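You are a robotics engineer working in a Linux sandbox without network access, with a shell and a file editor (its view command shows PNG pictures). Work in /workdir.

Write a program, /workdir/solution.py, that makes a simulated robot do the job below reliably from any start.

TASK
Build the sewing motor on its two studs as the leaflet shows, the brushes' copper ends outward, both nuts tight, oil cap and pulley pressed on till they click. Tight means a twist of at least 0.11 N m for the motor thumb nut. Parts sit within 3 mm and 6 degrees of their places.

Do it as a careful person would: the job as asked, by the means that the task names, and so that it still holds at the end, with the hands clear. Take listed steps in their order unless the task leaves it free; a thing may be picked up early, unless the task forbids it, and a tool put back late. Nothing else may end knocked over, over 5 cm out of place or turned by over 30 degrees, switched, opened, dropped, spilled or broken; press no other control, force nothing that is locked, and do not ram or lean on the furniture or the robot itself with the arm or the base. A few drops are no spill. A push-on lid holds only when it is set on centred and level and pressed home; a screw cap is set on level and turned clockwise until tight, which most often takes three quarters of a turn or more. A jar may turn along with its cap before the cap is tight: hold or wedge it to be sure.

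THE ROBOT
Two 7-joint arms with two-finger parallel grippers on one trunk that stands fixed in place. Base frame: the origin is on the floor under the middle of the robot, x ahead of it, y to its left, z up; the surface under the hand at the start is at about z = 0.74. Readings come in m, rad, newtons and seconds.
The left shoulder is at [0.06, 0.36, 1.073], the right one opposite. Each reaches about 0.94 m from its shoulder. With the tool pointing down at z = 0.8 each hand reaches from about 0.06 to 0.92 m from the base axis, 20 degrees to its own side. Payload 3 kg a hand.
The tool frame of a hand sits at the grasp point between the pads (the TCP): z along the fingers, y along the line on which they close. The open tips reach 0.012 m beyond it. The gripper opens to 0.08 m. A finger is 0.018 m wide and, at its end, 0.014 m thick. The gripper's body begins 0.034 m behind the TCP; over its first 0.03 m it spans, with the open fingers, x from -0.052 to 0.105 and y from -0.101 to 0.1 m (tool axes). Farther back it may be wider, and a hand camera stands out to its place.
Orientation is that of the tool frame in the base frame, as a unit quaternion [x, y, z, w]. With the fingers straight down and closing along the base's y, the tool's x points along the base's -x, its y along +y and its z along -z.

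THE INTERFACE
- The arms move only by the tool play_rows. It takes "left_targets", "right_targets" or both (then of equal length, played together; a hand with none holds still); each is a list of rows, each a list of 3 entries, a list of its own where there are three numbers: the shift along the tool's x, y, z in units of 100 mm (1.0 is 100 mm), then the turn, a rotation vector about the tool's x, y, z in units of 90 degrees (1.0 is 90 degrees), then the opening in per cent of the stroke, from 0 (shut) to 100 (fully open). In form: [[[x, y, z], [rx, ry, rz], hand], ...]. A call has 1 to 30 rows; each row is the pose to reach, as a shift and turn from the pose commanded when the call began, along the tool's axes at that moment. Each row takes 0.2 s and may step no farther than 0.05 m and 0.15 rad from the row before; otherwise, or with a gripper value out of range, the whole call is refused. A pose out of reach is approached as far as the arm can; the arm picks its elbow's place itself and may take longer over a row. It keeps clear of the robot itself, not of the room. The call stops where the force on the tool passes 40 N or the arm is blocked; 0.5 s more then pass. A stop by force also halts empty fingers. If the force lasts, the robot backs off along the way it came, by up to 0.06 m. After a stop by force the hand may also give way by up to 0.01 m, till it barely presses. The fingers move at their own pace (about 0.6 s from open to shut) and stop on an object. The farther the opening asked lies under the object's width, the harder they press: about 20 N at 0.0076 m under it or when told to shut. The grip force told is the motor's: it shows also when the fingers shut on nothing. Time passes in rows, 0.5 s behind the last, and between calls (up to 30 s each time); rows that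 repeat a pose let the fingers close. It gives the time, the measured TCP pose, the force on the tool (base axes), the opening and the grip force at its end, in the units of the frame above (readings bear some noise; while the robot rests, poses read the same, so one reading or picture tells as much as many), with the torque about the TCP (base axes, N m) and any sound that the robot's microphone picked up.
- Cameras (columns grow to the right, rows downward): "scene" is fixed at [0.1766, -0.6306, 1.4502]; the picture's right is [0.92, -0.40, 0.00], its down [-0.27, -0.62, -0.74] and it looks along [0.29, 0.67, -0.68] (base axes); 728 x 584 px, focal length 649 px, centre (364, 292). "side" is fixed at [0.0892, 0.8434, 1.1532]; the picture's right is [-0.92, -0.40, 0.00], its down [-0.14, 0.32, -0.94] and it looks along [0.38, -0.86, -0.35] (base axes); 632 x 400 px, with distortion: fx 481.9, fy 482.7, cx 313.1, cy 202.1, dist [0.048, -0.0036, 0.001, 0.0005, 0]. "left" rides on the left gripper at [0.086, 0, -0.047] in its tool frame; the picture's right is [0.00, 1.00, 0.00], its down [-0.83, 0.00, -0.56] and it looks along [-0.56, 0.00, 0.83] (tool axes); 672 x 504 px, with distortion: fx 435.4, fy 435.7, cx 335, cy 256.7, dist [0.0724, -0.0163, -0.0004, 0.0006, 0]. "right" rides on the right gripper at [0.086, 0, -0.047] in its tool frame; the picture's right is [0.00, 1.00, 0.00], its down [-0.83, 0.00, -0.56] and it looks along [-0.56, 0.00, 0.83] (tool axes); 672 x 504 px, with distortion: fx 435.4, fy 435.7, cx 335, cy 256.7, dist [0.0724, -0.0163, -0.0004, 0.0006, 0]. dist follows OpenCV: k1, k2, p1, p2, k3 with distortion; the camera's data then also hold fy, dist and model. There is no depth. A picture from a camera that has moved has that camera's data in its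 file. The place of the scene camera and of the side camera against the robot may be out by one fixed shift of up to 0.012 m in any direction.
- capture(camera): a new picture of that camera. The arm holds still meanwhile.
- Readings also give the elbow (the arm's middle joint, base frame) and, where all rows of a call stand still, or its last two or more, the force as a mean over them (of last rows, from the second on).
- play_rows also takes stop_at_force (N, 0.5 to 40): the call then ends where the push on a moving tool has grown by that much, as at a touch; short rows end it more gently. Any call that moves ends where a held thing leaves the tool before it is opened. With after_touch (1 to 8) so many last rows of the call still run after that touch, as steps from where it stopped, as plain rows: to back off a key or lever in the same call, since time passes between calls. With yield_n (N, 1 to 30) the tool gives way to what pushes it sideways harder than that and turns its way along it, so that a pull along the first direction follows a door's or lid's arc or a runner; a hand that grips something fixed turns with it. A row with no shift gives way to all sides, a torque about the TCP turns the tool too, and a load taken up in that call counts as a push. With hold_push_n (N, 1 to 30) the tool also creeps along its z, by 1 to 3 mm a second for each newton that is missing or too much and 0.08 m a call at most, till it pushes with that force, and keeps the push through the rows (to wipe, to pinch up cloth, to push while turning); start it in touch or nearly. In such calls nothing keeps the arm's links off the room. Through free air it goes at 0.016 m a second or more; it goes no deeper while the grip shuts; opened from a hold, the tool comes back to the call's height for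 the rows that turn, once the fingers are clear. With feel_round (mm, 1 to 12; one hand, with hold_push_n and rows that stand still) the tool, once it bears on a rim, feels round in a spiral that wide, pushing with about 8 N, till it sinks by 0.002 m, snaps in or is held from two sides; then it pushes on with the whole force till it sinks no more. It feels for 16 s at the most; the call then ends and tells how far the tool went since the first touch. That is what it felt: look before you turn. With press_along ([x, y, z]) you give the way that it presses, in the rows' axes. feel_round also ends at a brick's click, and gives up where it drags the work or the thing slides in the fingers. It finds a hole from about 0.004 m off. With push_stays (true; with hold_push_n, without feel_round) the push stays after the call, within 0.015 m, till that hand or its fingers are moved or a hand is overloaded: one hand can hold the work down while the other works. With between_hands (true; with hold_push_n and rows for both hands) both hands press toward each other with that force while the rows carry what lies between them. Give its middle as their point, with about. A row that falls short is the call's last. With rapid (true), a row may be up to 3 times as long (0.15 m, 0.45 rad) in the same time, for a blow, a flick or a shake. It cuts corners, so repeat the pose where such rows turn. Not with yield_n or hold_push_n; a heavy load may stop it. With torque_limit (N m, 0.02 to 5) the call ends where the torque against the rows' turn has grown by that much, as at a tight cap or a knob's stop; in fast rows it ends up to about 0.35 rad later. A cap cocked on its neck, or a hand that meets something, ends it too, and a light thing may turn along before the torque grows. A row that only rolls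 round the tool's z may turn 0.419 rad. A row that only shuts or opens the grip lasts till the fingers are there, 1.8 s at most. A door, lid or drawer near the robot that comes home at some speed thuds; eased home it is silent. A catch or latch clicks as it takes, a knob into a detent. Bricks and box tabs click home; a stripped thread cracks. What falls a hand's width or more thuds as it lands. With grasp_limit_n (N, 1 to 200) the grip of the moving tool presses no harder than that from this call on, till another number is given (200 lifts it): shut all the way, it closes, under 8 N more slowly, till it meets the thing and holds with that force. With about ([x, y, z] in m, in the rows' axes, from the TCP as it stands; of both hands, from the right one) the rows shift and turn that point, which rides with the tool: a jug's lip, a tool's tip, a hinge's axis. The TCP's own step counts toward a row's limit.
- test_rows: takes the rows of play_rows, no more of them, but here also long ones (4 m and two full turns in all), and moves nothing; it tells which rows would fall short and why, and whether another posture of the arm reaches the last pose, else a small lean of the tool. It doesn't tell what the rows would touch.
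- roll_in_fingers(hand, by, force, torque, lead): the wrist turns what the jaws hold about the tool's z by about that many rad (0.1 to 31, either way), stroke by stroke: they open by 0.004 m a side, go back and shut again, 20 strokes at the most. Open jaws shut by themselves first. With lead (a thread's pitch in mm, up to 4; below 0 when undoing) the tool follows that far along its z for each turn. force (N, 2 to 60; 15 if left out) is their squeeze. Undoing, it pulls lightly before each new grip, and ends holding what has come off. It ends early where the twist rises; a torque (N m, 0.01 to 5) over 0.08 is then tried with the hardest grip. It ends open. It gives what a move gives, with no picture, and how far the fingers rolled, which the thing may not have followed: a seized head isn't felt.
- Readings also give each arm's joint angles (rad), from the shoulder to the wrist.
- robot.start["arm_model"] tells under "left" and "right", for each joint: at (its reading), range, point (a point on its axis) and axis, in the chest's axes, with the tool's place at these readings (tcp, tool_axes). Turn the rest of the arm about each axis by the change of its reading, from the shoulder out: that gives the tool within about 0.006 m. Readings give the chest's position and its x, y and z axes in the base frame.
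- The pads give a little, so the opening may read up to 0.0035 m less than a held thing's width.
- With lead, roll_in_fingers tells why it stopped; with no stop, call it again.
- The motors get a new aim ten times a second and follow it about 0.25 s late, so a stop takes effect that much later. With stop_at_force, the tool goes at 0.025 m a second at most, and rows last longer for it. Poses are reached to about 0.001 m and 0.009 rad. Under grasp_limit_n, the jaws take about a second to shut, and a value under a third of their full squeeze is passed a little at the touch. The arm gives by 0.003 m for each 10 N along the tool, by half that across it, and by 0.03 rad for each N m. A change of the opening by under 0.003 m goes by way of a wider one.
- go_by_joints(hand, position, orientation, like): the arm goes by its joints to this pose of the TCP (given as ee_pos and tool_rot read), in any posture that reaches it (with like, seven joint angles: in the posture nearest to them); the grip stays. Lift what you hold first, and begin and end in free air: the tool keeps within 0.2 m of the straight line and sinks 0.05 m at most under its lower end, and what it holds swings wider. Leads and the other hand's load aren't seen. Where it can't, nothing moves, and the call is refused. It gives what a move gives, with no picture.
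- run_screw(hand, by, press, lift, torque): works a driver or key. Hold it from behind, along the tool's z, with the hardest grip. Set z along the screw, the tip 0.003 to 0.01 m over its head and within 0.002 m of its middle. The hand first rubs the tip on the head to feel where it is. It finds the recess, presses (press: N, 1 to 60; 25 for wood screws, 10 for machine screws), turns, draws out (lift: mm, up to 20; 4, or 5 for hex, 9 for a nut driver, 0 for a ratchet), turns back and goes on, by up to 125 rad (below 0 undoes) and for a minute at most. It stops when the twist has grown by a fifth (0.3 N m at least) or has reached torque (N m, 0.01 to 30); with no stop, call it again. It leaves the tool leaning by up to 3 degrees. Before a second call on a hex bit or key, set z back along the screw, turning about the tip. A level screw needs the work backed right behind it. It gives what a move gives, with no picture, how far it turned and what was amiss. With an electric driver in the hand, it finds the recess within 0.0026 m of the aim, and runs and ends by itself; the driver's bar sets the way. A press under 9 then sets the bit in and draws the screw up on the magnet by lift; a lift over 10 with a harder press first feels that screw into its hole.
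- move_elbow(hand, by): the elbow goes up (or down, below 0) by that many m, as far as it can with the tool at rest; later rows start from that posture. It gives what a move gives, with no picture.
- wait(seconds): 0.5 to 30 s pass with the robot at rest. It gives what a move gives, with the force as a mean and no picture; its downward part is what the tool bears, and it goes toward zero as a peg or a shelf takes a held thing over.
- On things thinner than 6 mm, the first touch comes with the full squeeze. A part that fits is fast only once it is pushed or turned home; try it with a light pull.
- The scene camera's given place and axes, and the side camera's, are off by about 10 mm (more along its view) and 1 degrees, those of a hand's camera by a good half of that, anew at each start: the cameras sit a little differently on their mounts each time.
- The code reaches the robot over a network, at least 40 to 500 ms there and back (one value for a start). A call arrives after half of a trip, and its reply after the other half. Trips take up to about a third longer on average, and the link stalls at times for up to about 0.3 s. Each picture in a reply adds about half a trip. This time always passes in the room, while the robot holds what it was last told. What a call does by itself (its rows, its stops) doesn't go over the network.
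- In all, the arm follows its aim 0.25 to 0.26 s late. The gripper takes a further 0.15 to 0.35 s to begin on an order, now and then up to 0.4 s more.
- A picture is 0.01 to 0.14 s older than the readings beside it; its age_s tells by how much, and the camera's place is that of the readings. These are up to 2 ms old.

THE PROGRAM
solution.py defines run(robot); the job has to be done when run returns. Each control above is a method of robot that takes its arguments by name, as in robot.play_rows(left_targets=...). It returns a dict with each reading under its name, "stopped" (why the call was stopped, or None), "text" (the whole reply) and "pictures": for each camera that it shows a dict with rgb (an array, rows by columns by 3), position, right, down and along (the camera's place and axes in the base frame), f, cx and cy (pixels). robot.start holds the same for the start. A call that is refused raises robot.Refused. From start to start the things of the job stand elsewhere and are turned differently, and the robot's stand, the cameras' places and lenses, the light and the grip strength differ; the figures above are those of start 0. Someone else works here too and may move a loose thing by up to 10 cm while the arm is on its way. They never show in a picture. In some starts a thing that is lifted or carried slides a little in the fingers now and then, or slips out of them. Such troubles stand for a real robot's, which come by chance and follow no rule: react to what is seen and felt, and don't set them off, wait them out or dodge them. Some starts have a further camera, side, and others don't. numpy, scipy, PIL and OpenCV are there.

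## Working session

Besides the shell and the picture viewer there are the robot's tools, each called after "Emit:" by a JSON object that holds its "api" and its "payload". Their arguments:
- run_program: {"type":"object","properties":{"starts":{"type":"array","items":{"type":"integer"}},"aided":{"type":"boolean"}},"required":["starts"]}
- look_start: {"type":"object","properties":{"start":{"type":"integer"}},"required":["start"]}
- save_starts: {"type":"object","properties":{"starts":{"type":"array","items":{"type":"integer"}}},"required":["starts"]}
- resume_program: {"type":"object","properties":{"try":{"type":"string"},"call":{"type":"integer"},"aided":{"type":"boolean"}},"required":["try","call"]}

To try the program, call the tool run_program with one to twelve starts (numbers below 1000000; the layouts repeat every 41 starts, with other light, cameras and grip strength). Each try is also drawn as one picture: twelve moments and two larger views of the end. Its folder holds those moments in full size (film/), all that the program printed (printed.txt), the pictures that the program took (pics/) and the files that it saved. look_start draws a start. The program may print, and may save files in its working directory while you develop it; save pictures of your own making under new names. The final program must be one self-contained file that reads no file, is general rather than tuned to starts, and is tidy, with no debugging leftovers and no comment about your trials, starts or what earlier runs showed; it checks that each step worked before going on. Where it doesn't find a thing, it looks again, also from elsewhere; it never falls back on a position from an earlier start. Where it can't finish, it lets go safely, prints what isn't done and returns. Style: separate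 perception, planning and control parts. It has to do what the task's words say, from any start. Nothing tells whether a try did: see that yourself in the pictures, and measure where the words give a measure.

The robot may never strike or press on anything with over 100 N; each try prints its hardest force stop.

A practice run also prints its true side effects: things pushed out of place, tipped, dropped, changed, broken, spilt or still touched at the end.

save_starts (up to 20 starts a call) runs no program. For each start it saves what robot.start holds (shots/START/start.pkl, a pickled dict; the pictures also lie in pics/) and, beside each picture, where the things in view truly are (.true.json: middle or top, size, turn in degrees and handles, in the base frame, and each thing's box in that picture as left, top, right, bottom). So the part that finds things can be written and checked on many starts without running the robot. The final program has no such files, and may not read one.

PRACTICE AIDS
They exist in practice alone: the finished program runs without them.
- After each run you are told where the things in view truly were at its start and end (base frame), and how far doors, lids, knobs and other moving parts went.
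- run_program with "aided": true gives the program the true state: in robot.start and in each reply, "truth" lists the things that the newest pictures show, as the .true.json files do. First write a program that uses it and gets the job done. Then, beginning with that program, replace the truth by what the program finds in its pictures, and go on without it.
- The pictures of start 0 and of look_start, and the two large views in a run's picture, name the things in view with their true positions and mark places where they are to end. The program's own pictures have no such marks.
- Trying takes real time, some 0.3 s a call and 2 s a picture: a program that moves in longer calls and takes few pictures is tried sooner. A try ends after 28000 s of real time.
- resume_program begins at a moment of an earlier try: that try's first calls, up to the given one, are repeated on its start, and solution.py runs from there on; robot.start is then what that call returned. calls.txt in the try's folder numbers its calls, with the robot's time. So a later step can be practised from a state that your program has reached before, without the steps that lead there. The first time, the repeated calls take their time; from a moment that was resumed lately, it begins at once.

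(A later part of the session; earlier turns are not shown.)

```bash
cd /workdir; cat src/n_job.py
```

```text
# ======================================================================================
# The job: taking, setting down and fitting parts
# ======================================================================================

GENTLY, FIRMLY, SNAPPING = 7, 11, 26
TIGHT = 0.16
NUT_OPENING = 0.024


class Builder:
    """Works through the leaflet."""

    def __init__(self, bench):
        self.bench, self.room, self.motor = bench, bench.room, bench.motor

    def take(self, plan):
        """Picks a part up; False if a close look shows that it doesn't lie as was planned for."""
        arm, part, room = plan.arm, plan.part, self.room
        self.bench.make_way_for(arm)
        arm.travel(room, plan.pick.hover, plan.pick.posture, plan.pick.opening)
        found = resight(room, arm.look(), part)
        room.parts.remove(part)
        if found is None:
            self.bench.refuted.append(part)
            self.bench.look_near(part.middle)
            return False
        found.pose = turned_like(found, part.pose)
        room.parts.append(found)
        distance, angle = gap_between(squared(found) @ plan.hold.tool, plan.pick.pose)
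        pick = found.kind is part.kind and distance < 0.005 and angle < 7 * DEG and next(picks(room, arm, found, [plan.hold]), None)
        if not pick:
            return False
        self.close_on(arm, found, pick, plan.hold)
        return True

    def close_on(self, arm, part, pick, hold):
        """Comes down round a part, grips it and lifts it."""
        arm.move(pick.hover @ frame(Z * 0.01), opening=pick.opening)
        arm.way_out = pick.opening, pick.hover
        arm.move(pick.pose, pace=0.01, stop_at_force=GENTLY)
        arm.wait()
        miss = pick.pose[:3, 3] - arm.pose[:3, 3]
        if np.linalg.norm(miss) > 0.0025:
            arm.missed.append(pick.hover)
            raise Trouble("the fingers didn't get round the %s" % part.kind.name)
        if np.linalg.norm(miss) > 0.0007 and np.linalg.norm(arm.force) < 2:
            arm.nudge(miss)
        arm.grip(0)
        if not (0.003 if hold.askew else hold.width - 0.0035) < arm.width < hold.width + 0.0025:
            arm.missed.append(pick.hover)
            raise Trouble("the grip on the %s is %.1f mm wide" % (part.kind.name, arm.width / MM))
        self.room.lift(part)
        arm.load = Load(part.kind, measure_gripped(arm.look(), part, hold.askew), arm.width)
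        arm.way_out = pick.opening, shifted(arm.aim, Z * 0.04)
        arm.withdraw()

    def check_hold(self, arm, view):
        """Measures the load anew; how far it has slid and turned in the fingers."""
        before = arm.load.in_hand
        arm.load.in_hand = measure_load(view, arm.load)
        return slide_between(arm.load.shape, before, arm.load.in_hand)

    def set_down(self, arm, hold=None, put=None, down=None):
        """Sets the load down as planned; without a plan, on a free spot and much as it hangs."""
        load, room = arm.load, self.room
        for attempt in range(3):
            if put is None:
                put, down = plan_unloading(room, arm, self.motor, hold)
            arm.travel(room, put.hover, put.posture)
            distance, angle = self.check_hold(arm, arm.look())
            if attempt == 2 or (distance < 0.002 and angle < 4 * DEG):
                break
            put = None
        goal = shifted(arm.aim, apply(down, load.shape.middle) - apply(arm.pose @ load.in_hand, load.shape.middle))
        in_stand = load.kind is ARMATURE and tilt_of(down) < 50 * DEG
        if in_stand:
            goal = shifted(arm.aim, down[:3, 3] - (arm.pose @ load.in_hand)[:3, 3])
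        arm.way_out = put.opening, shifted(goal, Z * 0.04)
        arm.go(shifted(goal, Z * 0.02))
        if in_stand:
            if self.push_home(arm, goal[2, 3], GENTLY) > 0.004:
                raise Trouble("the armature didn't go into its stand")
        else:
            arm.move(shifted(goal, Z * -0.0015), pace=0.005, stop_at_force=3)
        arm.grip(put.opening)
        room.parts.append(Part(load.kind, settled(room, load.shape, down), on_peg=in_stand))
        arm.withdraw()

    def push_home(self, arm, height, force, deeper=0.0015):
        """Lowers the load till the tool is at height, feeling for the way where it is blocked; how far short it stays."""
        short = np.inf
        for attempt in range(5):
            before = short
            arm.move(shifted(arm.aim, Z * (height - deeper - arm.aim[2, 3])), pace=0.005, stop_at_force=force)
            short = arm.pose[2, 3] - height
            if short < 0.0012:
                break
            if before - short < 0.001:
                self.feel_round(arm, force)
                short = np.inf if attempt < 4 else arm.pose[2, 3] - height
        return short

    @staticmethod
    def feel_round(arm, force):
        down = list(-arm.aim[2, :3])
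        arm.play([(arm.aim, arm.opening)] * 2, hold_push_n=max(force, 9), feel_round=3, press_along=down)
        arm.aim = frame(arm.pose[:3, 3], arm.aim[:3, :3])

    def sight_motor(self, arm, step):
        """Looks at the load and the motor together; the shift that brings the load over its way in."""
        view = arm.look()
        distance, angle = self.check_hold(arm, view)
        if distance > 0.002 or angle > 3 * DEG:
            raise Trouble("the %s has slid in the fingers" % step.name)
        if not measure_motor(view, self.motor, arm.load):
            raise MotorMoved("the motor isn't where it was")
        if step.over_shaft and (view.tool @ arm.load.in_hand)[2, 3] > step.entry + 0.015:
            measure_shaft(view, self.motor, arm.load)
        return (self.motor.way_in(step)[:3, 3] - (view.tool @ arm.load.in_hand)[:3, 3]) * [1, 1, 0]

    def line_up(self, arm, step):
        """Brings the load to just over its way in; gives the tool's height at which it is seated, and the opening that frees it."""
        half, seat = plan_seating(self.room, arm, self.motor, step)
        arm.travel(self.room, seat.hover, seat.posture)
        miss = self.sight_motor(arm, step)
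        if np.linalg.norm(miss) > 0.015:
            raise Trouble("the motor has shifted")
        heading = wrap(yaw_of(self.motor.way_in(step)) + half * np.pi - yaw_of(arm.aim))
        over = nudged(arm.aim, np.r_[miss, Z * heading])
        hang = arm.load.in_hand[2, 3]
        arm.go(over)
        arm.way_out = seat.opening, over
        arm.go(shifted(over, Z * (max(step.entry + 0.003 + hang, LOWEST_BETWEEN_STUDS) - over[2, 3])), stop_at_force=GENTLY)
        for _ in range(5):
            miss = self.sight_motor(arm, step)
            if np.linalg.norm(miss) < step.play:
                break
            arm.nudge(miss)
        return self.motor.seat(step)[2, 3] + hang, seat.opening

    def fit(self, arm, step):
        """Puts the load on the motor, and makes sure that it sits in its place."""
        height, opening = self.line_up(arm, step)
        arm.heard = ""
        if step.kind is NUT:
            self.screw_down(arm, step, height)
        elif step.kind in (CAP, PULLEY):
            self.push_home(arm, height + 0.002, FIRMLY, 0)
            arm.move(shifted(arm.aim, Z * (height - 0.007 - arm.aim[2, 3])), pace=0.002, stop_at_force=SNAPPING)
        elif arm.aim[2, 3] > LOWEST_BETWEEN_STUDS + 0.001:
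            if self.push_home(arm, max(height, LOWEST_BETWEEN_STUDS + 0.0015), FIRMLY) > 0.004:
                raise Trouble("the %s didn't go in" % step.name)
        arm.grip(0.021 if step.kind is BRUSH else min(opening, arm.width + 0.009))
        clear = arm.way_out[1]
        arm.way_out = arm.opening, clear
        arm.move(shifted(arm.aim, Z * min(0.045, clear[2, 3] - arm.aim[2, 3])), pace=0.015)
        view = arm.look()
        measure_motor(view, self.motor)
        part = measure_seated(view, self.motor, step)
        self.motor.parts.append(part)
        self.room.parts.append(part)
        arm.withdraw()

    def screw_down(self, arm, step, height):
        """Runs the nut down stroke by stroke, till it resists with the twist that makes it tight."""
        middle = frame([*arm.aim[:2, 3], height], arm.aim[:3, :3])
        if self.push_home(arm, height + 0.0045, 5) > 0.003:
            raise Trouble("the %s didn't go onto its stud" % step.name)
        middle[:2, 3] = (arm.pose @ arm.load.in_hand)[:2, 3] + (arm.aim - arm.pose)[:2, 3]

        def rolled(angle, sink=0.0):
            return middle @ upright(Z * sink, angle)

        for stroke in range(45):
            arm.load = None
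            back = line_between(arm.aim, rolled(-STROKE / 2), 5)
            arm.play([(arm.aim, NUT_OPENING)] + [(pose, NUT_OPENING) for pose in back] + [(back[-1], NUT_OPENING), (back[-1], 0)])
            if not 0.014 < arm.width < 0.02:
                raise Trouble("the fingers lost the %s" % step.name)
            if not arm.play([(pose, 0) for pose in line_between(arm.aim, rolled(STROKE / 2, 0.0008), 10)], torque_limit=TIGHT):
                break
        else:
            raise Trouble("the %s doesn't come tight" % step.name)
        arm.grip(NUT_OPENING)
        arm.move(middle)

    def recover(self, trouble):
        """Frees the hands after a trouble."""
        for arm in self.bench.arms:
            arm.withdraw()
        if isinstance(trouble, MotorMoved):
            self.bench.find_motor()
        for arm in self.bench.arms:
            if arm.load:
                self.set_down(arm)
        if isinstance(trouble, Slipped):
            self.bench.look_near(trouble.place)

    def attempt(self, step):
        """One transfer towards a step; True once its part is fitted."""
        for turn_number in range(4):
            if not self.bench.loose(step.kind):
                self.bench.look_everywhere(turn_number)
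        if not self.bench.loose(step.kind):
            raise Trouble("the %s isn't to be found" % step.kind.name)
        plan = plan_step(self.room, self.bench.arms, self.motor, step, self.bench.loose(step.kind))
        if not self.take(plan):
            return False
        if plan.put:
            self.set_down(plan.arm, plan.hold, plan.put, plan.down)
            return False
        self.fit(plan.arm, step)
        return True

    def complete(self, step):
        """Tries till a step is done; False if it can't be."""
        trouble = None
        for _ in range(16):
            try:
                if trouble:
                    self.recover(trouble)
                    trouble = None
                if self.attempt(step):
                    return True
            except Trouble as error:
                print("%s: %s" % (step.name, error))
                trouble = error
        return False


def finish(bench):
    """Fits the parts that are still missing, and takes the hands clear."""
    builder = Builder(bench)
    for step in STEPS[len(bench.motor.parts) - 1:]:
        if not builder.complete(step):
            break
    for arm in bench.arms:
        arm.park(bench.room)


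def run(robot):
    bench = Bench(robot)
    bench.survey()
    finish(bench)
```

```bash
cd /workdir; cat src/i_grip.py
```

```text
# ======================================================================================
# Planning: how to take a part, and where to set it down
# ======================================================================================

HOVER = 0.05


class Pinch:
    """Two opposite faces that the fingers may close on, and the places of touch midway between them (part frame)."""

    def __init__(self, azimuth, width, along, heights, cost=0):
        self.azimuth, self.width, self.cost = azimuth * DEG, width * MM, cost
        self.across = turn(Z * self.azimuth) @ Y
        self.touch = apply(upright((0, 0, 0), self.azimuth), MM * np.array([(x, 0, z) for x in along for z in heights]))


def all_round(width, *bands, azimuths=range(0, 180, 15), cost=0):
    heights = np.concatenate([np.arange(low, high + 0.1) for low, high in bands])
    return [Pinch(azimuth, width, [0], heights, cost) for azimuth in azimuths]


def flats_and_ends(along, flats, ends):
    return [Pinch(0, 53.8, along, flats)] + all_round(67.8, ends, azimuths=range(50, 131, 20))


# The first pinch of a kind is the one by which it is fitted; for round parts they all are alike.
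PINCHES = {BUSH: all_round(15.9, (0.7, 12.7)), WICK: all_round(28, (0.4, 6.4)), FAN: all_round(39.6, (0.3, 7.3)),
           WASHER: all_round(15.9, (0.2, 3.2)), CAP: all_round(33.8, (0.4, 7.4)), SLEEVE: all_round(11.7, (0.4, 9.4)),
           NUT: all_round(17.8, (5, 12.8)), PULLEY: all_round(21.9, (0, 2), (10, 14)),
           ARMATURE: all_round(33.8, (40, 62)) + all_round(6.2, (82, 100), azimuths=[0], cost=6) + all_round(6.2, (102, 120), azimuths=[0], cost=9),
           PLATE: flats_and_ends((-3, 0, 3), (0.5, 2, 4, 6), (0.5, 15.5)),
           FIELD: flats_and_ends((-8, -4, 0, 4, 8), range(12, 41, 4), (12, 41)),
           SHIELD: flats_and_ends((-8, -4, 0, 4, 8), (19.5, 22, 24.5), (4, 24)),
           BRUSH: [Pinch(0, 15.7, (-2.8, -1, 1, 2.8), (3.5, 5.5, 7.5, 9.5, 11.5)), Pinch(90, 5.8, (-4, -2, 0, 2, 4), range(1, 12, 2))]}


class Hold:
    """How the tool sits on a part (in the part's frame), the width between the pads, and how the part is to be set down."""

    def __init__(self, tool, width, cost=0.0, down=None, askew=False):
        self.tool, self.width, self.cost, self.down, self.askew = tool, width, cost, down, askew


class Stop:
    """A tool pose to go to, the pose from which it is approached (hover), and the arm's posture there."""

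    def __init__(self, index, pose, hover, posture, opening, cost):
        self.index, self.pose, self.hover, self.posture, self.opening, self.cost = index, pose, hover, posture, opening, cost


class Transfer:
    """One arm takes a part; it then fits it, or (with put) sets it down at the pose down."""

    def __init__(self, arm, part, hold, pick, put=None, down=None):
        self.arm, self.part, self.hold, self.pick, self.put, self.down = arm, part, hold, pick, put, down


def squared(part):
    """A part's pose; that of a round one turned about its axis so that its y is level."""
    if part.kind.period or tilt_of(part.pose) % np.pi < 0.5 * DEG:
        return part.pose
    return part.pose @ upright((0, 0, 0), np.arctan2(-part.pose[2, 1], -part.pose[2, 0]))


def stops(room, arm, poses, hovers, costs, widths, ignore=(), load=None):
    """Those of the poses that the arm reaches and that leave room for open fingers, roughly the best first."""
    poses, hovers = np.array(poses), np.array(hovers)
    costs = costs + dislike(arm, hovers)
    for width in set(widths):
        alike = np.flatnonzero(np.array(widths) == width)
        costs[alike[room.fixed_gap(poses[alike], hand_boxes(width + 4 * MM)) < 0.8 * MM]] = np.inf
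    usable = np.flatnonzero(np.isfinite(costs))
    if not len(usable):
        return
    Q, effort = arm.chain.postures(poses[usable], arm.joints)
    waiting = []
    for k in np.argsort(effort + costs[usable])[:np.isfinite(effort).sum()]:
        index, cost = usable[k], effort[k] + costs[usable[k]]
        while waiting and waiting[0].cost <= cost:
            yield waiting.pop(0)
        path = np.array([poses[index], *line_between(poses[index], hovers[index], 4)])
        gaps = {}
        for opening in np.minimum(widths[index] + np.array([14, 9, 4.5]) * MM, FULL_OPENING):
            if room.fixed_gap(path, hand_boxes(opening)).min() > 0.8 * MM:
                gaps[opening] = min(room.parts_gap(path, hand_boxes(opening, load), ignore).min(), (opening - widths[index]) / 2)
                if gaps[opening] > 4.4 * MM:
                    break
        opening = max(gaps, key=gaps.get, default=None)
        if opening and gaps[opening] > 1 * MM:
            postures, ok = arm.chain.follows(path, Q[k])
            if ok.all() and room.arm_gap(arm.chain, postures[[0, -1]], ignore).min() > 0:
                tight = 0.6 * max(0, 5 - gaps[opening] / MM)
                waiting = sorted(waiting + [Stop(index, poses[index], hovers[index], postures[-1], opening, cost + tight)],
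                                 key=lambda stop: stop.cost)
    yield from waiting


def picks(room, arm, part, holds, ignore=()):
    poses = [squared(part) @ hold.tool for hold in holds]
    return stops(room, arm, poses, [pose @ frame(Z * -HOVER) for pose in poses], [hold.cost for hold in holds],
                 [hold.width for hold in holds], [part, *ignore])


def fitting_holds(step):
    """The holds by which a part can be fitted: straight from above."""
    pinches = PINCHES[step.kind][:1] if step.kind.period else [pinch for pinch in PINCHES[step.kind] if not pinch.cost]
    return [Hold(frame(Z * (step.tips + FINGER_TIP), grip_axes(pinch.azimuth + half)) @ frame(X * -step.lead), step.width or pinch.width)
            for pinch in pinches for half in (0, np.pi)]


def seat_stops(room, arm, motor, step):
    """For the two headings along the studs' line (seat frame: 0 or half a turn): how the arm gets to the seat, if at all."""
    found = {}
    for half, hold in enumerate(fitting_holds(step)[:2]):
        pose = motor.seat(step) @ hold.tool
        pose[2, 3] = max(pose[2, 3], LOWEST_BETWEEN_STUDS)
        hover = pose.copy()
        hover[2, 3] = STUD_TOP + step.tips + FINGER_TIP + 0.027
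        stop = next(stops(room, arm, [pose], [hover], [0], [hold.width], motor.parts), None)
        if stop and step.kind is NUT:
            rolled = np.array([pose @ upright((0, 0, 0), roll) for roll in np.linspace(-STROKE, STROKE, 5) / 2])
            postures, ok = arm.chain.follows(rolled, stop.posture)
            clear = room.hand_gap(rolled, stop.opening, ignore=motor.parts).min() > 0.002
            stop = stop if ok.all() and clear and room.arm_gap(arm.chain, postures, motor.parts).min() > 0 else None
        if stop:
            found[half] = stop
    return found


def plan_seating(room, arm, motor, step):
    """How an arm that holds the part gets to its seat: the half turn (0 or 1) and the stop."""
    seats = seat_stops(room, arm, motor, step)
    if step.kind is BRUSH:
        seats = {half: stop for half, stop in seats.items() if (arm.load.in_hand[0, 0] < 0) == half}
    if not seats:
        raise Trouble("the %s arm doesn't reach the motor" % arm.side)
    return min(seats.items(), key=lambda seat: seat[1].cost)


def plan_fitting(room, seats, step, part, ignore=()):
    """The best way to take a part so that it can go straight to its seat; seats has each arm's seat_stops."""
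    if tilt_of(part.pose) > 50 * DEG:
        return None
    plans = []
    for arm, reached in seats.items():
        holds = [hold for k, hold in enumerate(fitting_holds(step)) if reached and (step.kind is not BRUSH or k in reached)]
        pick = next(picks(room, arm, part, holds, ignore), None) if holds else None
        if pick:
            cost = pick.cost + min(stop.cost for stop in reached.values()) + 0.7 * arm.parked
            plans.append((cost, Transfer(arm, part, holds[pick.index], pick)))
    return min(plans, key=lambda plan: plan[0], default=(0, None))[1]


def rightings(part, pinch):
    """How a part may be turned about a pinch to be set down: upright, or on its side if it is upside down.

    It may be let go somewhat short of that, to settle by itself. Gives pairs of its axes when set down and a cost.
    """
    up = squared(part)[2, :3]
    angle = np.arctan2(np.cross(up, Z) @ pinch.across, up[2])
    shorts = (0,) if part.kind is ARMATURE else (0, 7, 14, 21)
    if abs(angle) < 135 * DEG:
        return [(turn(pinch.across * np.sign(angle) * short * DEG), short / 5) for short in shorts]
    sides = [side for side in (1, -1) for rest in part.kind.rests if abs(rest[2, 2]) < 0.5
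             and (not part.kind.period or turn(pinch.across * side * np.pi / 2)[2] @ rest[2] > 0.9)]
    return [(turn(pinch.across * side * (90 + short) * DEG), short / 7) for side in sides for short in shorts]


def levelled(R):
    """The axes that a part takes when it is let go on level ground."""
    axis = R[:, 2]
    return swing(axis, axis * ([0, 0, 1] if abs(axis[2]) > 0.7 else [1, 1, 0])) @ R


def seat_pads(room, part, pinch, width, axes, down, lift):
    """Where the pads cover most of a pinch while the tips clear the ground, both as the part lies and as it is set down."""
    pose, centre = squared(part), pinch.touch.mean(0)
    grid = np.array(list(itertools.product(np.arange(-8, 8.1, 1), [0], np.arange(-20, 2, 0.5)))) * MM
    touch = ((pinch.touch - centre) @ axes)[None] - grid[:, None]
    covered = (np.abs(touch[..., 0]) < 7.5 * MM) & (touch[..., 2] > -4 * MM) & (touch[..., 2] < FINGER_TIP - 0.6 * MM)
    spans = [np.where(covered, touch[..., k], -1).max(1) - np.where(covered, touch[..., k], 1).min(1) for k in (0, 2)]
    span = np.where(covered.any(1), np.hypot(*spans), 0)
    tips = centre + (grid[:, None] + box_corners(hand_boxes(width + 6 * MM)[:1])) @ axes.T
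    clear = (room.headroom(apply(pose, tips)).min(1) > 1.0 * MM) & ((tips @ down[2]).min(1) + lift > (part.shape.points @ down[2]).min() + 0.6 * MM)
    merit = np.where(clear & (span > 3 * MM), np.minimum(span, 0.012) - 0.25 * np.abs(grid[:, 0]) - 0.05 * np.abs(grid[:, 2] + 0.004), -1)
    k = merit.argmax()
    return frame(centre + axes @ grid[k], axes), 250 * (0.012 - merit[k]) if merit[k] > 0 else np.inf


def shifting_holds(room, part, righting, askew):
    """The holds by which a part can be set down elsewhere: as it lies, or (righting) standing better than that.

    With askew, the fingers meet the part at a slant, as they have to in tight places.
    """
    holds, R = [], squared(part)[:3, :3]
    in_stand = righting and part.kind is ARMATURE
    skews = [(0, 0)]
    if askew:
        skews = [(12, 0), (-12, 0)] + [(0, a) for a in (15, -15, 30, -30) if part.kind is BRUSH or abs(R[2, 2]) < 0.5]
    leans = (0, -14, 20) if askew else (0, 15, -12, -20, -29, 30, 39, 47)
    for pinch, (roll, twist), sign in itertools.product(PINCHES[part.kind], np.array(skews) * DEG, (1, -1)):
        y = sign * pinch.across
        level = abs(R[2] @ y)
        if level > (0.47 if part.kind.period else 0.03):
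            continue
        z = unit(-R[2] + (R[2] @ y) * y)
        square = np.c_[np.cross(y, z), y, z] @ turn(Z * twist) @ turn(X * roll)
        width = pinch.width + min(np.ptp(part.shape.points @ z), 0.016) * np.sin(abs(roll)) + 0.016 * np.sin(abs(twist))
        for lean in np.array(leans) * DEG:
            axes = square @ turn(Y * lean)
            for down, cost in rightings(part, pinch) if righting else [(levelled(R), 0)]:
                put_lean = np.arctan2((down @ axes)[2, 0], -(down @ axes)[2, 2])
                if -(50 if in_stand else 30.5) * DEG < put_lean < (79 if in_stand else 48.5) * DEG:
                    tool, grip_cost = seat_pads(room, part, pinch, width, axes, down, STAND_DEPTH if in_stand else 0)
                    cost += grip_cost + pinch.cost + 2 * (lean ** 2 + put_lean ** 2 + level) + 4 * abs(twist)
                    if cost < np.inf and box_gap(hand_boxes(width)[3:], apply(inverse(tool), part.shape.points)) > 0.003:
                        holds.append(Hold(tool, width, cost, down, askew))
    return holds


def free_spots(room, part, motor, arms):
    """A few places on the board with room round them, within easy reach of the arms."""
    x, y = np.meshgrid(*[np.arange(0.05 - half, half - 0.045, 0.02) for half in BOARD_HALF])
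    spots = apply(room.board, np.c_[x.ravel(), y.ravel(), 0 * x.ravel()])
    cost = 2 * np.linalg.norm(spots - motor.base.middle, axis=1) + 25 * np.maximum(0.13 - room.leaflet_gap(spots), 0)
    for other in room.parts:
        gap = np.linalg.norm((spots - other.middle)[:, :2], axis=1) - other.footprint - part.footprint
        wanted = 0.11 if other.top > BOARD_Z + 0.06 else 0.05
        cost += np.where(gap < 0.015, np.inf, 40 * np.maximum(wanted - gap, 0))
    for arm in arms:
        cost += 20 * np.maximum(np.abs(np.linalg.norm((spots - arm.chain.pivots[0])[:, :2], axis=1) - 0.54) - 0.12, 0)
    chosen = []
    for spot in spots[np.argsort(cost)[:np.isfinite(cost).sum()]]:
        if len(chosen) < 4 and all(np.linalg.norm(spot - other) > 0.05 for other in chosen):
            chosen.append(spot)
    return chosen


def plan_put(room, arm, part, hold, spots, then=lambda down: True, ignore=()):
    """Where to set down a part that is held so: (stop, the part's pose there) or None; then has to agree to that pose."""
    yaws = np.arange(0, 360, 30) * DEG
    if part.kind is ARMATURE and tilt_of(hold.down) < 50 * DEG:
        downs = [upright(room.stand.pose[:3, 3] + Z * (room.stand.shape.high[2] - STAND_DEPTH), yaw) for yaw in yaws]
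    else:
        downs = [room.rest_pose(part.shape, turn(Z * yaw) @ hold.down, spot) for spot in spots for yaw in yaws]
    lowest = apply(downs[0] @ hold.tool, box_corners(hand_boxes(hold.width + 14 * MM)))[:, 2].min() - BOARD_Z
    poses = [shifted(down @ hold.tool, Z * np.clip(0.001 - lowest, 0.0005, 0.008)) for down in downs]
    options = stops(room, arm, poses, [shifted(pose, Z * 0.04) for pose in poses], 0.4 * (np.arange(len(poses)) // len(yaws)),
                    [hold.width] * len(poses), [part, *ignore])
    for stop in itertools.islice(options, 4):
        if then(downs[stop.index]):
            return stop, downs[stop.index]
    return None


def plan_unloading(room, arm, motor, hold=None):
    """Where to set down what an arm holds: turned as hold has it if that can be, else much as it hangs in an upright hand."""
    load = arm.load
    part = Part(load.kind, arm.pose @ load.in_hand)
    spots = free_spots(room, part, motor, [arm])
    for down in [hold.down] * bool(hold) + [levelled(grip_axes(0, lean * DEG) @ load.in_hand[:3, :3]) for lean in (0, 30, -20)]:
        put = plan_put(room, arm, part, Hold(inverse(load.in_hand), load.width + 1.2 * MM, down=down), spots) if spots else None
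        if put:
            return put
    raise Trouble("no place to set down the %s" % load.kind.name)


def plan_shift(room, arms, motor, part, righting, askew=False, fitters=(), then=lambda down: True, ignore=()):
    """A way to take a part and set it down with room round it (the armature, when it is righted: in its stand)."""
    holds = shifting_holds(room, part, righting, askew)
    streams = [zip(picks(room, arm, part, holds, ignore), itertools.repeat(arm)) for arm in arms] if holds else []
    for pick, arm in itertools.islice(heapq.merge(*streams, key=lambda option: option[0].cost), 12):
        spots = free_spots(room, part, motor, [arm] if arm in fitters else [arm, *fitters[:1]])
        put = plan_put(room, arm, part, holds[pick.index], spots, then, ignore) if spots else None
        if put:
            return Transfer(arm, part, holds[pick.index], pick, *put)
    return None


def plan_step(room, arms, motor, step, parts):
    """The next transfer towards fitting one of the parts: straight to its seat, else to a better place, else clearing a neighbour away."""
    seats = {arm: seat_stops(room, arm, motor, step) for arm in arms}
    fitters = [arm for arm in arms if seats[arm]]
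    if not fitters:
        raise Trouble("no arm reaches the motor")

    def shift(part, ignore=()):
        def can_go_on(down):
            there = Part(part.kind, settled(room, part.shape, down))
            if tilt_of(down) < 50 * DEG:
                return plan_fitting(room, seats, step, there, [part])
            return plan_shift(room, arms, motor, there, True, fitters=fitters, ignore=[part])

        ways = [(True, False)] * bool(tilt_of(part.pose) > 50 * DEG) + [(False, False), (False, True)]
        return first(plan_shift(room, arms, motor, part, righting, askew, fitters, can_go_on, ignore) for righting, askew in ways)

    def clearing(part):
        near = sorted((other for other in room.parts if other is not part and other.kind in PINCHES and other not in motor.parts
                       and not other.on_peg), key=lambda other: np.linalg.norm(other.middle - part.middle) - other.shape.radius)
        return first(plan_shift(room, arms, motor, other, False, askew) for other in near[:3]
                     if plan_fitting(room, seats, step, part, [other]) or shift(part, [other]) for askew in (False, True))

    parts = sorted(parts, key=lambda part: -part.merit)
    plan = first(plan_fitting(room, seats, step, part) for part in parts) or first(map(shift, parts)) or first(map(clearing, parts))
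    if plan is None:
        raise Trouble("no way to take the %s" % step.kind.name)
    return plan


def first(options):
    return next(filter(None, options), None)


def settled(room, shape, down):
    """How a shape that is let go at a slant will come to lie."""
    return down if tilt_of(down) < 0.5 * DEG else room.rest_pose(shape, levelled(down[:3, :3]), apply(down, shape.middle))
```

```bash
cd /workdir; cat src/f_kin.py src/g_room.py src/h_route.py; cat dev/build.sh dev/lk.py
```

```text
# ======================================================================================
# Planning: reach
# ======================================================================================

LEAST_SLACK = 0.06


def grip_axes(heading, lean=0.0):
    """Tool axes with the fingers down and the camera towards heading; a lean raises the camera's side."""
    return turn(Z * heading) @ turn(Y * -lean) @ np.diag([1.0, -1.0, -1.0])


class Chain:
    """The joints of one arm."""

    def __init__(self, model, chest):
        self.home = np.array(model["at"])
        self.low, self.high = np.array(model["range"]).T
        self.axes = unit(model["axis"])
        self.pivots = np.array(model["point"]) + chest
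        self.tool = frame(np.array(model["tcp"]) + chest, np.array(model["tool_axes"]).T)
        self.side = np.sign(self.pivots[0, 1])
        self.cross = np.array([np.cross(np.eye(3), a) for a in self.axes])

    def links(self, Q):
        """For postures Q (n x 7): how each link has moved from the home posture (n x 7 x 4 x 4)."""
        a = (Q - self.home)[..., None, None]
        steps = np.zeros(Q.shape + (4, 4))
        steps[..., :3, :3] = np.eye(3) + np.sin(a) * self.cross + (1 - np.cos(a)) * (self.cross @ self.cross)
        steps[..., :3, 3] = self.pivots - (steps[..., :3, :3] @ self.pivots[..., None])[..., 0]
        steps[..., 3, 3] = 1
        for k in range(1, 7):
            steps[:, k] = steps[:, k - 1] @ steps[:, k]
        return steps

    def tools(self, Q):
        return self.links(Q)[:, 6] @ self.tool

    def solve(self, poses, Q, rounds=25, ease=0.0):
        """Postures near Q that put the tool at poses, and which of them do; ease steers clear of the limits."""
        Q = np.array(Q, float)
        for k in range(rounds + 1):
            L = self.links(Q)
            T = L[:, 6] @ self.tool
            miss = np.c_[poses[:, :3, 3] - T[:, :3, 3], turn_vector(poses[:, :3, :3] @ T[:, :3, :3].transpose(0, 2, 1))]
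            if k == rounds or (not ease and np.abs(miss).max() < 1e-4):
                return Q, np.abs(miss).max(1) < 1e-3
            axes = (L[..., :3, :3] @ self.axes[..., None])[..., 0]
            pivots = (L[..., :3, :3] @ self.pivots[..., None])[..., 0] + L[..., :3, 3]
            J = np.concatenate([np.cross(axes, T[:, None, :3, 3] - pivots), axes], -1)
            pull = np.zeros_like(Q)
            if ease and k < rounds - 4:
                pull = ease * (np.maximum(self.low + 0.6 - Q, 0) - np.maximum(Q - self.high + 0.6, 0))
                pull[:, 2] -= 0.05 * ease * Q[:, 2]
            Jt = J.transpose(0, 2, 1)
            wanted = miss[..., None] - Jt @ pull[..., None]
            step = pull + (J @ np.linalg.solve(Jt @ J + 3e-4 * np.eye(6), wanted))[..., 0]
            step /= np.maximum(1, np.abs(step).max(1, keepdims=True) / 0.45)
            Q = np.clip(Q + step, self.low, self.high)

    def slack(self, Q):
        """How far the postures stay from the joints' limits and from a straight elbow."""
        return np.minimum(np.minimum(Q - self.low, self.high - Q).min(-1), Q[..., 3] - 0.45)

    def seeds(self, pose):
        """Elbow-up postures from which to look for a pose."""
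        way = pose[:3, 3] - 0.2 * pose[:3, 2] - self.pivots[0]
        bearing = -self.side * np.arctan2(way[1], way[0])
        spin = wrap(bearing + self.side * (yaw_of(pose) + np.pi) + 0.8) - 0.8
        spins = [spin] + [s for s in (spin - 2 * np.pi, spin + 2 * np.pi) if self.low[6] - 0.7 < s < self.high[6] + 0.7]
        return np.clip([[bearing - swivel, 0.3, swivel, 2.0, 0, 0.8, s] for s in spins for swivel in (0, 0.9, -0.9)],
                       self.low, self.high)

    def balls(self, Q):
        """Balls that cover the forearm and the wrist: their centres (n x m x 3) and radii."""
        L = self.links(Q)
        elbow, wrist = ((L[:, k, :3, :3] @ self.pivots[k]) + L[:, k, :3, 3] for k in (3, 5))
        across = L[:, 5, :3, :3] @ self.axes[5]
        centres = [elbow, (2 * elbow + wrist) / 3, (elbow + 2 * wrist) / 3, wrist + 0.06 * across, wrist - 0.06 * across,
                   wrist, (L[:, 6] @ self.tool @ [0, 0, -0.2, 1])[:, :3]]
        return np.stack(centres, 1), np.array([0.09, 0.085, 0.1, 0.07, 0.07, 0.07, 0.07])

    def postures(self, poses, now):
        """For each pose, a posture with room in all joints and near the present one, and its cost (inf: none)."""
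        seeds = [self.seeds(T) for T in poses]
        owner = np.repeat(np.arange(len(poses)), [len(s) for s in seeds])
        Q, ok = self.solve(poses[owner], np.vstack(seeds), rounds=18, ease=0.6)
        slack = self.slack(Q)
        cost = 6 * np.maximum(0.4 - slack, 0) + 0.3 * np.abs(Q[:, 2]) + 0.4 * np.abs(Q[:, 4]) + 0.12 * np.abs(Q - now).sum(1)
        cost[~ok | (slack < LEAST_SLACK)] = np.inf
        best = [np.flatnonzero(owner == k)[cost[owner == k].argmin()] for k in range(len(poses))]
        return Q[best], cost[best]

    def follows(self, poses, Q):
        """Postures near Q for poses close by, and which of them have room in all joints."""
        found, ok = self.solve(poses, np.broadcast_to(Q, (len(poses), 7)), rounds=12, ease=0.3)
        return found, ok & (self.slack(found) > LEAST_SLACK)


# ======================================================================================
# Planning: clearance
# ======================================================================================

def polyline(*corners):
    return np.vstack([np.linspace(a, b, int(np.linalg.norm(np.subtract(a, b)) / 0.002)) for a, b in zip(corners, corners[1:])])


# The upper edges of the board and of the bins at its ends, in the board's frame.
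RIMS = np.vstack([polyline(*[(*BOARD_HALF * corner, 0) for corner in [(1, 1), (1, -1), (-1, -1), (-1, 1), (1, 1)]])]
                 + [polyline(*[(BIN_FRONT + x, s * (BIN_SIDE + y), BIN_TOP - BOARD_Z) for x, y in [(0.25, 0), (0.01, 0), (0, 0.01), (0, 0.25)]])
                    for s in (1, -1)])


def box_gap(boxes, points):
    """How far the nearest of the points (tool frame) stays outside the boxes."""
    x, y, z = points[:, 0], np.abs(points[:, 1]), points[:, 2]
    (x0, y0, z0), (x1, y1, z1) = boxes.astype(points.dtype).transpose(1, 2, 0)[..., None]
    out = np.maximum(np.maximum(x0 - x, x - x1), np.maximum(z0 - z, z - z1))
    return np.maximum(out, np.maximum(np.where(y0 > 0, y0, -1) - y, y - y1)).min(initial=np.inf)


class Room:
    """The board, the leaflet behind it, the space left to the bins beside it, and the parts known so far."""

    def __init__(self):
        self.board = None
        self.leaflet = None
        self.stand = None
        self.parts = []

    def lift(self, part):
        """Takes a part out of the room; the peg that it sat on stays."""
        self.parts.remove(part)
        if part.on_peg and part.kind is not ARMATURE:
            self.parts.append(Part(EMPTY_PEG, frame([*part.pose[:2, 3], BOARD_Z]), on_peg=True))

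    def board_gap(self, points):
        """How far points lie outside the board's outline (below 0: within)."""
        return (np.abs(apply(inverse(self.board), points)[..., :2]) - BOARD_HALF).max(-1)

    def may_hold(self, point):
        """Whether a loose part may lie there."""
        return self.board_gap(point) < 0.11 and apply(inverse(self.board), point)[0] > TABLE_FRONT

    def floor(self, points, spread=0.0):
        return np.where(self.board_gap(points) < spread, BOARD_Z, TABLE_Z)

    def edge_hinge(self, point):
        """The axis about which a thing at point tips off the nearest edge of the board."""
        local = apply(inverse(self.board), point)[:2]
        edge = np.argmax(np.abs(local) - BOARD_HALF)
        return np.cross(Z, self.board[:3, edge] * np.sign(local[edge]))

    def rest_pose(self, shape, R, xy, level=None):
        """The pose of a shape that is turned by R and set down with its middle over xy."""
        place = np.array([*xy[:2], 0])
        place[2] = (level or self.floor(place)) - ((shape.points - shape.middle) @ R[2]).min()
        return frame(place - R @ shape.middle, R)

    def leaflet_gap(self, points):
        """How far points stay from the leaflet; while that isn't measured, it is given all the room it may need."""
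        if self.leaflet is None:
            foot, half = self.board @ frame(X * (BOARD_HALF[0] + 0.01)), BOARD_HALF[1]
        else:
            foot, half = self.leaflet, LEAFLET_HALF
        local, z = apply(inverse(foot), points), points[..., 2]
        before = (z - TABLE_Z) * np.sin(LEAFLET_LEAN) - local[..., 0] * np.cos(LEAFLET_LEAN)
        return np.maximum(np.maximum(before, np.abs(local[..., 1]) - half), z - LEAFLET_TOP)

    def headroom(self, points):
        """How far points stay from the fixed things."""
        z = points[..., 2]
        if self.board is None:
            return z - LEAFLET_TOP
        local = apply(inverse(self.board), points)
        beyond = np.abs(local[..., 1]) - BIN_SIDE
        within = np.minimum(local[..., 0] - BIN_FRONT, beyond)
        bins = np.minimum(np.maximum(-within, z - BIN_TOP - np.clip(within - 0.025, 0, 0.04)), np.maximum(0.16 - beyond, z - BIN_TOP))
        return np.minimum(np.minimum(self.leaflet_gap(points) - 0.006, bins), z - self.floor(points, 1.5 * MM))

    def points(self, near, reach, ignore=()):
        """The surface points of the parts that come within reach of any of the places near."""
        clouds = [apply(p.pose, p.shape.skin) for p in self.parts if p not in ignore
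                  and np.linalg.norm(near - p.middle, axis=-1).min() < reach + p.shape.radius]
        return np.vstack(clouds + [np.zeros((0, 3))]).astype(np.float32)

    def fixed_gap(self, poses, boxes):
        """For tool poses (n x 4 x 4): the room between the boxes of the hand and the fixed things."""
        corners = box_corners(boxes) @ poses[:, :3, :3].transpose(0, 2, 1) + poses[:, None, :3, 3]
        gap = self.headroom(corners).min(1)
        for k in np.flatnonzero((corners[..., 2].min(1) < BIN_TOP + 0.02) & (gap > 0)):
            rims = apply(inverse(poses[k]) @ self.board, RIMS)
            gap[k] = min(gap[k], box_gap(boxes, rims[(np.abs(rims).max(1) < 0.21) & (rims[:, 2] < 0.04)]))
        return gap

    def parts_gap(self, poses, boxes, ignore=()):
        """For tool poses: the room between the boxes of the hand and the parts, up to 0.03."""
        R, p = poses[:, :3, :3].astype(np.float32), poses[:, None, :3, 3].astype(np.float32)
        points = self.points(poses[:, :3, 3] - 0.07 * poses[:, :3, 2], 0.2, ignore)
        lowest = (box_corners(boxes) @ R.transpose(0, 2, 1) + p)[..., 2].min(1)
        return np.array([min(0.03, box_gap(boxes, (points[points[:, 2] > lowest[k] - 0.03] - p[k]) @ R[k])) for k in range(len(poses))])

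    def hand_gap(self, poses, opening, load=None, ignore=()):
        """For tool poses: the room round the hand and its load (points in the tool frame)."""
        boxes = hand_boxes(opening, load)
        gap = self.fixed_gap(poses, boxes)
        return np.minimum(gap, self.parts_gap(poses, boxes, ignore)) if gap.min() > -0.002 else gap

    def arm_gap(self, chain, Q, ignore=()):
        """For postures Q: the room round the forearm and the wrist."""
        centres, radii = chain.balls(Q)
        rim = centres[:, :, None] + radii[:, None, None] * unit([-Z, X - Z, X, Y - Z, -Y - Z])
        gap = self.headroom(rim).min((1, 2))
        tall = self.points(centres.reshape(-1, 3), radii.max() + 0.03, ignore)[::3]
        if len(tall):
            for k in range(len(Q)):
                gap[k] = min(gap[k], (np.linalg.norm(tall[:, None] - centres[k], axis=-1) - radii).min())
        return gap


# ======================================================================================
# Planning: routes and looks
# ======================================================================================

def line_between(A, B, count):
    """Poses evenly spread from A (left out) to B."""
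    step = np.r_[B[:3, 3] - A[:3, 3], turn_vector(B[:3, :3] @ A[:3, :3].T)]
    return np.array([nudged(A, step * k / count) for k in range(1, count + 1)])


def nearest_on(path, pose):
    """The pose on a path of poses that is most like the given one."""
    fine = [path[0]] + [between for A, B in zip(path, path[1:]) for between in line_between(A, B, 24)]
    return min(fine, key=lambda other: np.linalg.norm((other - pose)[:3] * [0.05, 0.05, 0.05, 1]))


def dislike(arm, poses):
    """An extra cost for poses like those at which the arm has failed before."""
    return sum((5.0 * (np.linalg.norm((poses - missed)[:, :3] * [0.04, 0.04, 0.04, 1], axis=(1, 2)) < 0.03) for missed in arm.missed),
               np.zeros(len(poses)))


def swing_is_clear(room, arm, start, end):
    """Whether the arm can go by its joints from one posture to another."""
    Q = start + np.linspace(0, 1, 8 + int(12 * np.abs(end - start).max()))[:, None] * (end - start)
    poses = arm.chain.tools(Q)
    path = poses[:, :3, 3]
    chord = unit(path[-1] - path[0])
    along = np.clip((path - path[0]) @ chord, 0, np.linalg.norm(path[-1] - path[0]))
    if np.linalg.norm(path - path[0] - along[:, None] * chord, axis=1).max() > 0.17 or path[:, 2].min() < min(path[0, 2], path[-1, 2]) - 0.04:
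        return False
    lowest = (box_corners(hand_boxes(arm.span, arm.load_points)) @ poses[:, 2, :3].T + path[:, 2]).min(0)
    under_way = np.minimum(*(np.linalg.norm((path - path[k])[:, :2], axis=1) for k in (0, -1))) > 0.02
    if np.any(under_way & (lowest < BOARD_Z + 0.058)):
        return False
    wanted = np.clip(0.004 + 0.04 * np.minimum(np.abs(Q - start).max(1), np.abs(Q - end).max(1)), 0, 0.02)
    return bool(np.all(room.hand_gap(poses, arm.span, arm.load_points) > wanted) and np.all(room.arm_gap(arm.chain, Q) > 0))


def plan_route(room, arm, goal, posture):
    """Legs to the goal: (pose, None) goes straight, (pose, posture) goes by the joints."""
    def raised(pose, start, level):
        if level <= pose[2, 3] + 0.01:
            return pose, start
        line = line_between(pose, shifted(pose, Z * (level - pose[2, 3])), 4)
        Q, ok = arm.chain.follows(line, start)
        gap = room.hand_gap(line, arm.span, arm.load_points)
        return (line[-1], Q[-1]) if ok.all() and gap.min() > 0.002 else None

    levels = (0, 0.86, 0.93, 0.99, 1.06, 1.13)
    ups = {level: raised(arm.aim, arm.joints, level) for level in levels}
    downs = {level: raised(goal, posture, level) for level in levels}
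    pairs = [(ups[a], downs[b]) for a, b in sorted(itertools.product(levels, repeat=2), key=lambda ab: (max(ab), sum(ab)))
             if ups[a] and downs[b] and (a == 0 or ups[a][0] is not arm.aim) and (b == 0 or downs[b][0] is not goal)]

    def legs(up, down, via=()):
        return [(up[0], None)] * (up[0] is not arm.aim) + list(via) + [down] + [(goal, None)] * (down[0] is not goal)

    for up, down in pairs:
        if swing_is_clear(room, arm, up[1], down[1]):
            return legs(up, down)
    for up, down in pairs[::-1][:6]:
        for lift in (0, 0.12, 0.25):
            middle = (up[1] + down[1]) / 2 - lift * np.eye(7)[1]
            if swing_is_clear(room, arm, up[1], middle) and swing_is_clear(room, arm, middle, down[1]):
                return legs(up, down, [(arm.chain.tools(middle[None])[0], middle)])
    raise Trouble("no clear way for the %s arm" % arm.side)


def pose_that_sees(point, distance, heading, slant):
    """The tool pose whose camera sees point from distance, looking slant away from straight down."""
    R = grip_axes(heading, CAMERA_PITCH - slant)
    return frame(point - R @ (CAMERA_MOUNT[:3, 3] + distance * CAMERA_MOUNT[:3, 2]), R)


def first_clear(room, arm, poses, costs, margin=0.015):
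    """The cheapest of the poses that the arm reaches with room to spare: (cost, pose, posture) or None."""
    poses = np.array(poses)
    Q, cost = arm.chain.postures(poses, arm.joints)
    cost = cost + costs + dislike(arm, poses)
    for k in np.argsort(cost)[:np.isfinite(cost).sum()]:
        if room.hand_gap(poses[k:k + 1], arm.span, arm.load_points)[0] > margin and room.arm_gap(arm.chain, Q[k:k + 1])[0] > 0.005:
            return cost[k], poses[k], Q[k]
    return None


def plan_look(room, arm, point, distance, headings, slant=0.0):
    """A look at point, as near to the wish as the arm allows: (cost, pose, posture) or None."""
    for turns, slants, backs in (((0,), (0,), (0,)), ((0, -25, 25), (0, -15, 15), (0, 0.04)),
                                 ((0, -50, 50, -90, 90, 135, -135, 180), (0, -20, 20, 35), (0, 0.05, 0.12))):
        options = list(itertools.product(headings, turns, slants, backs))
        poses = [pose_that_sees(point, distance + back, heading + t * DEG, slant + s * DEG) for heading, t, s, back in options]
        found = first_clear(room, arm, poses, [abs(t) / 25 + abs(s) / 12 + back / 0.04 for _, t, s, back in options])
        if found:
            return found
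    return None
#!/bin/bash
# build.sh [dev [extra.py]] : concatenates src (and the hooks) into solution.py
cd /workdir; cat src/*.py > solution.py
if [ "$1" = dev ]; then cat dev/hooks.py $2 >> solution.py; fi
python -c "import ast;ast.parse(open('solution.py').read())" && wc -l solution.py
# loads looks of dev runs
exec(open('/workdir/dev/p0.py').read())
run=None
_h=open('/workdir/dev/hooks.py').read()
exec(_h[:_h.index('def saved_look')].replace("def print(*a)","def _p(*a)").replace('precision=2','precision=4'))
def rdir(r): return sorted(glob.glob('/workdir/runs/%s*'%r))[-1]
def look(r,n):
    d=undump('%s/looks/%04d.pkl'%(rdir(r),n)); v=View.__new__(View); v.__dict__.update(d['f']); v.rgb=cv2.imdecode(d['png'],1); v.mask_fingers()
    for k in ('load','room','motor','truth','tag','aim'): setattr(v,k,d[k])
    D.truth=v.truth
    return v
def looks(r): return sorted(int(os.path.basename(f)[:4]) for f in glob.glob(rdir(r)+'/looks/*.pkl'))
def items(v):
    out=[(p.shape,p.pose) for p in (v.motor.parts if v.motor else [])]
    return out+([(v.load.shape,v.tool@v.load.in_hand)] if v.load else [])
def raw(v,gamma=0.7): return (255*(v.rgb/255.)**gamma).astype(np.uint8)
if __name__=='__main__' and len(sys.argv)>2 and sys.argv[0].endswith('lk.py'):
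    ims=[]
    for a in sys.argv[2:]:
        v=look(sys.argv[1],int(a.rstrip('o'))); im=draw(v,items(v)) if a.endswith('o') else raw(v)
        im=np.ascontiguousarray(im); cv2.putText(im,a+' '+v.tag,(5,20),0,0.6,(255,255,0),2); ims.append(im)
    sheet(ims,2 if len(ims)<=4 else 3,1.0 if len(ims)<=4 else 0.75)
```

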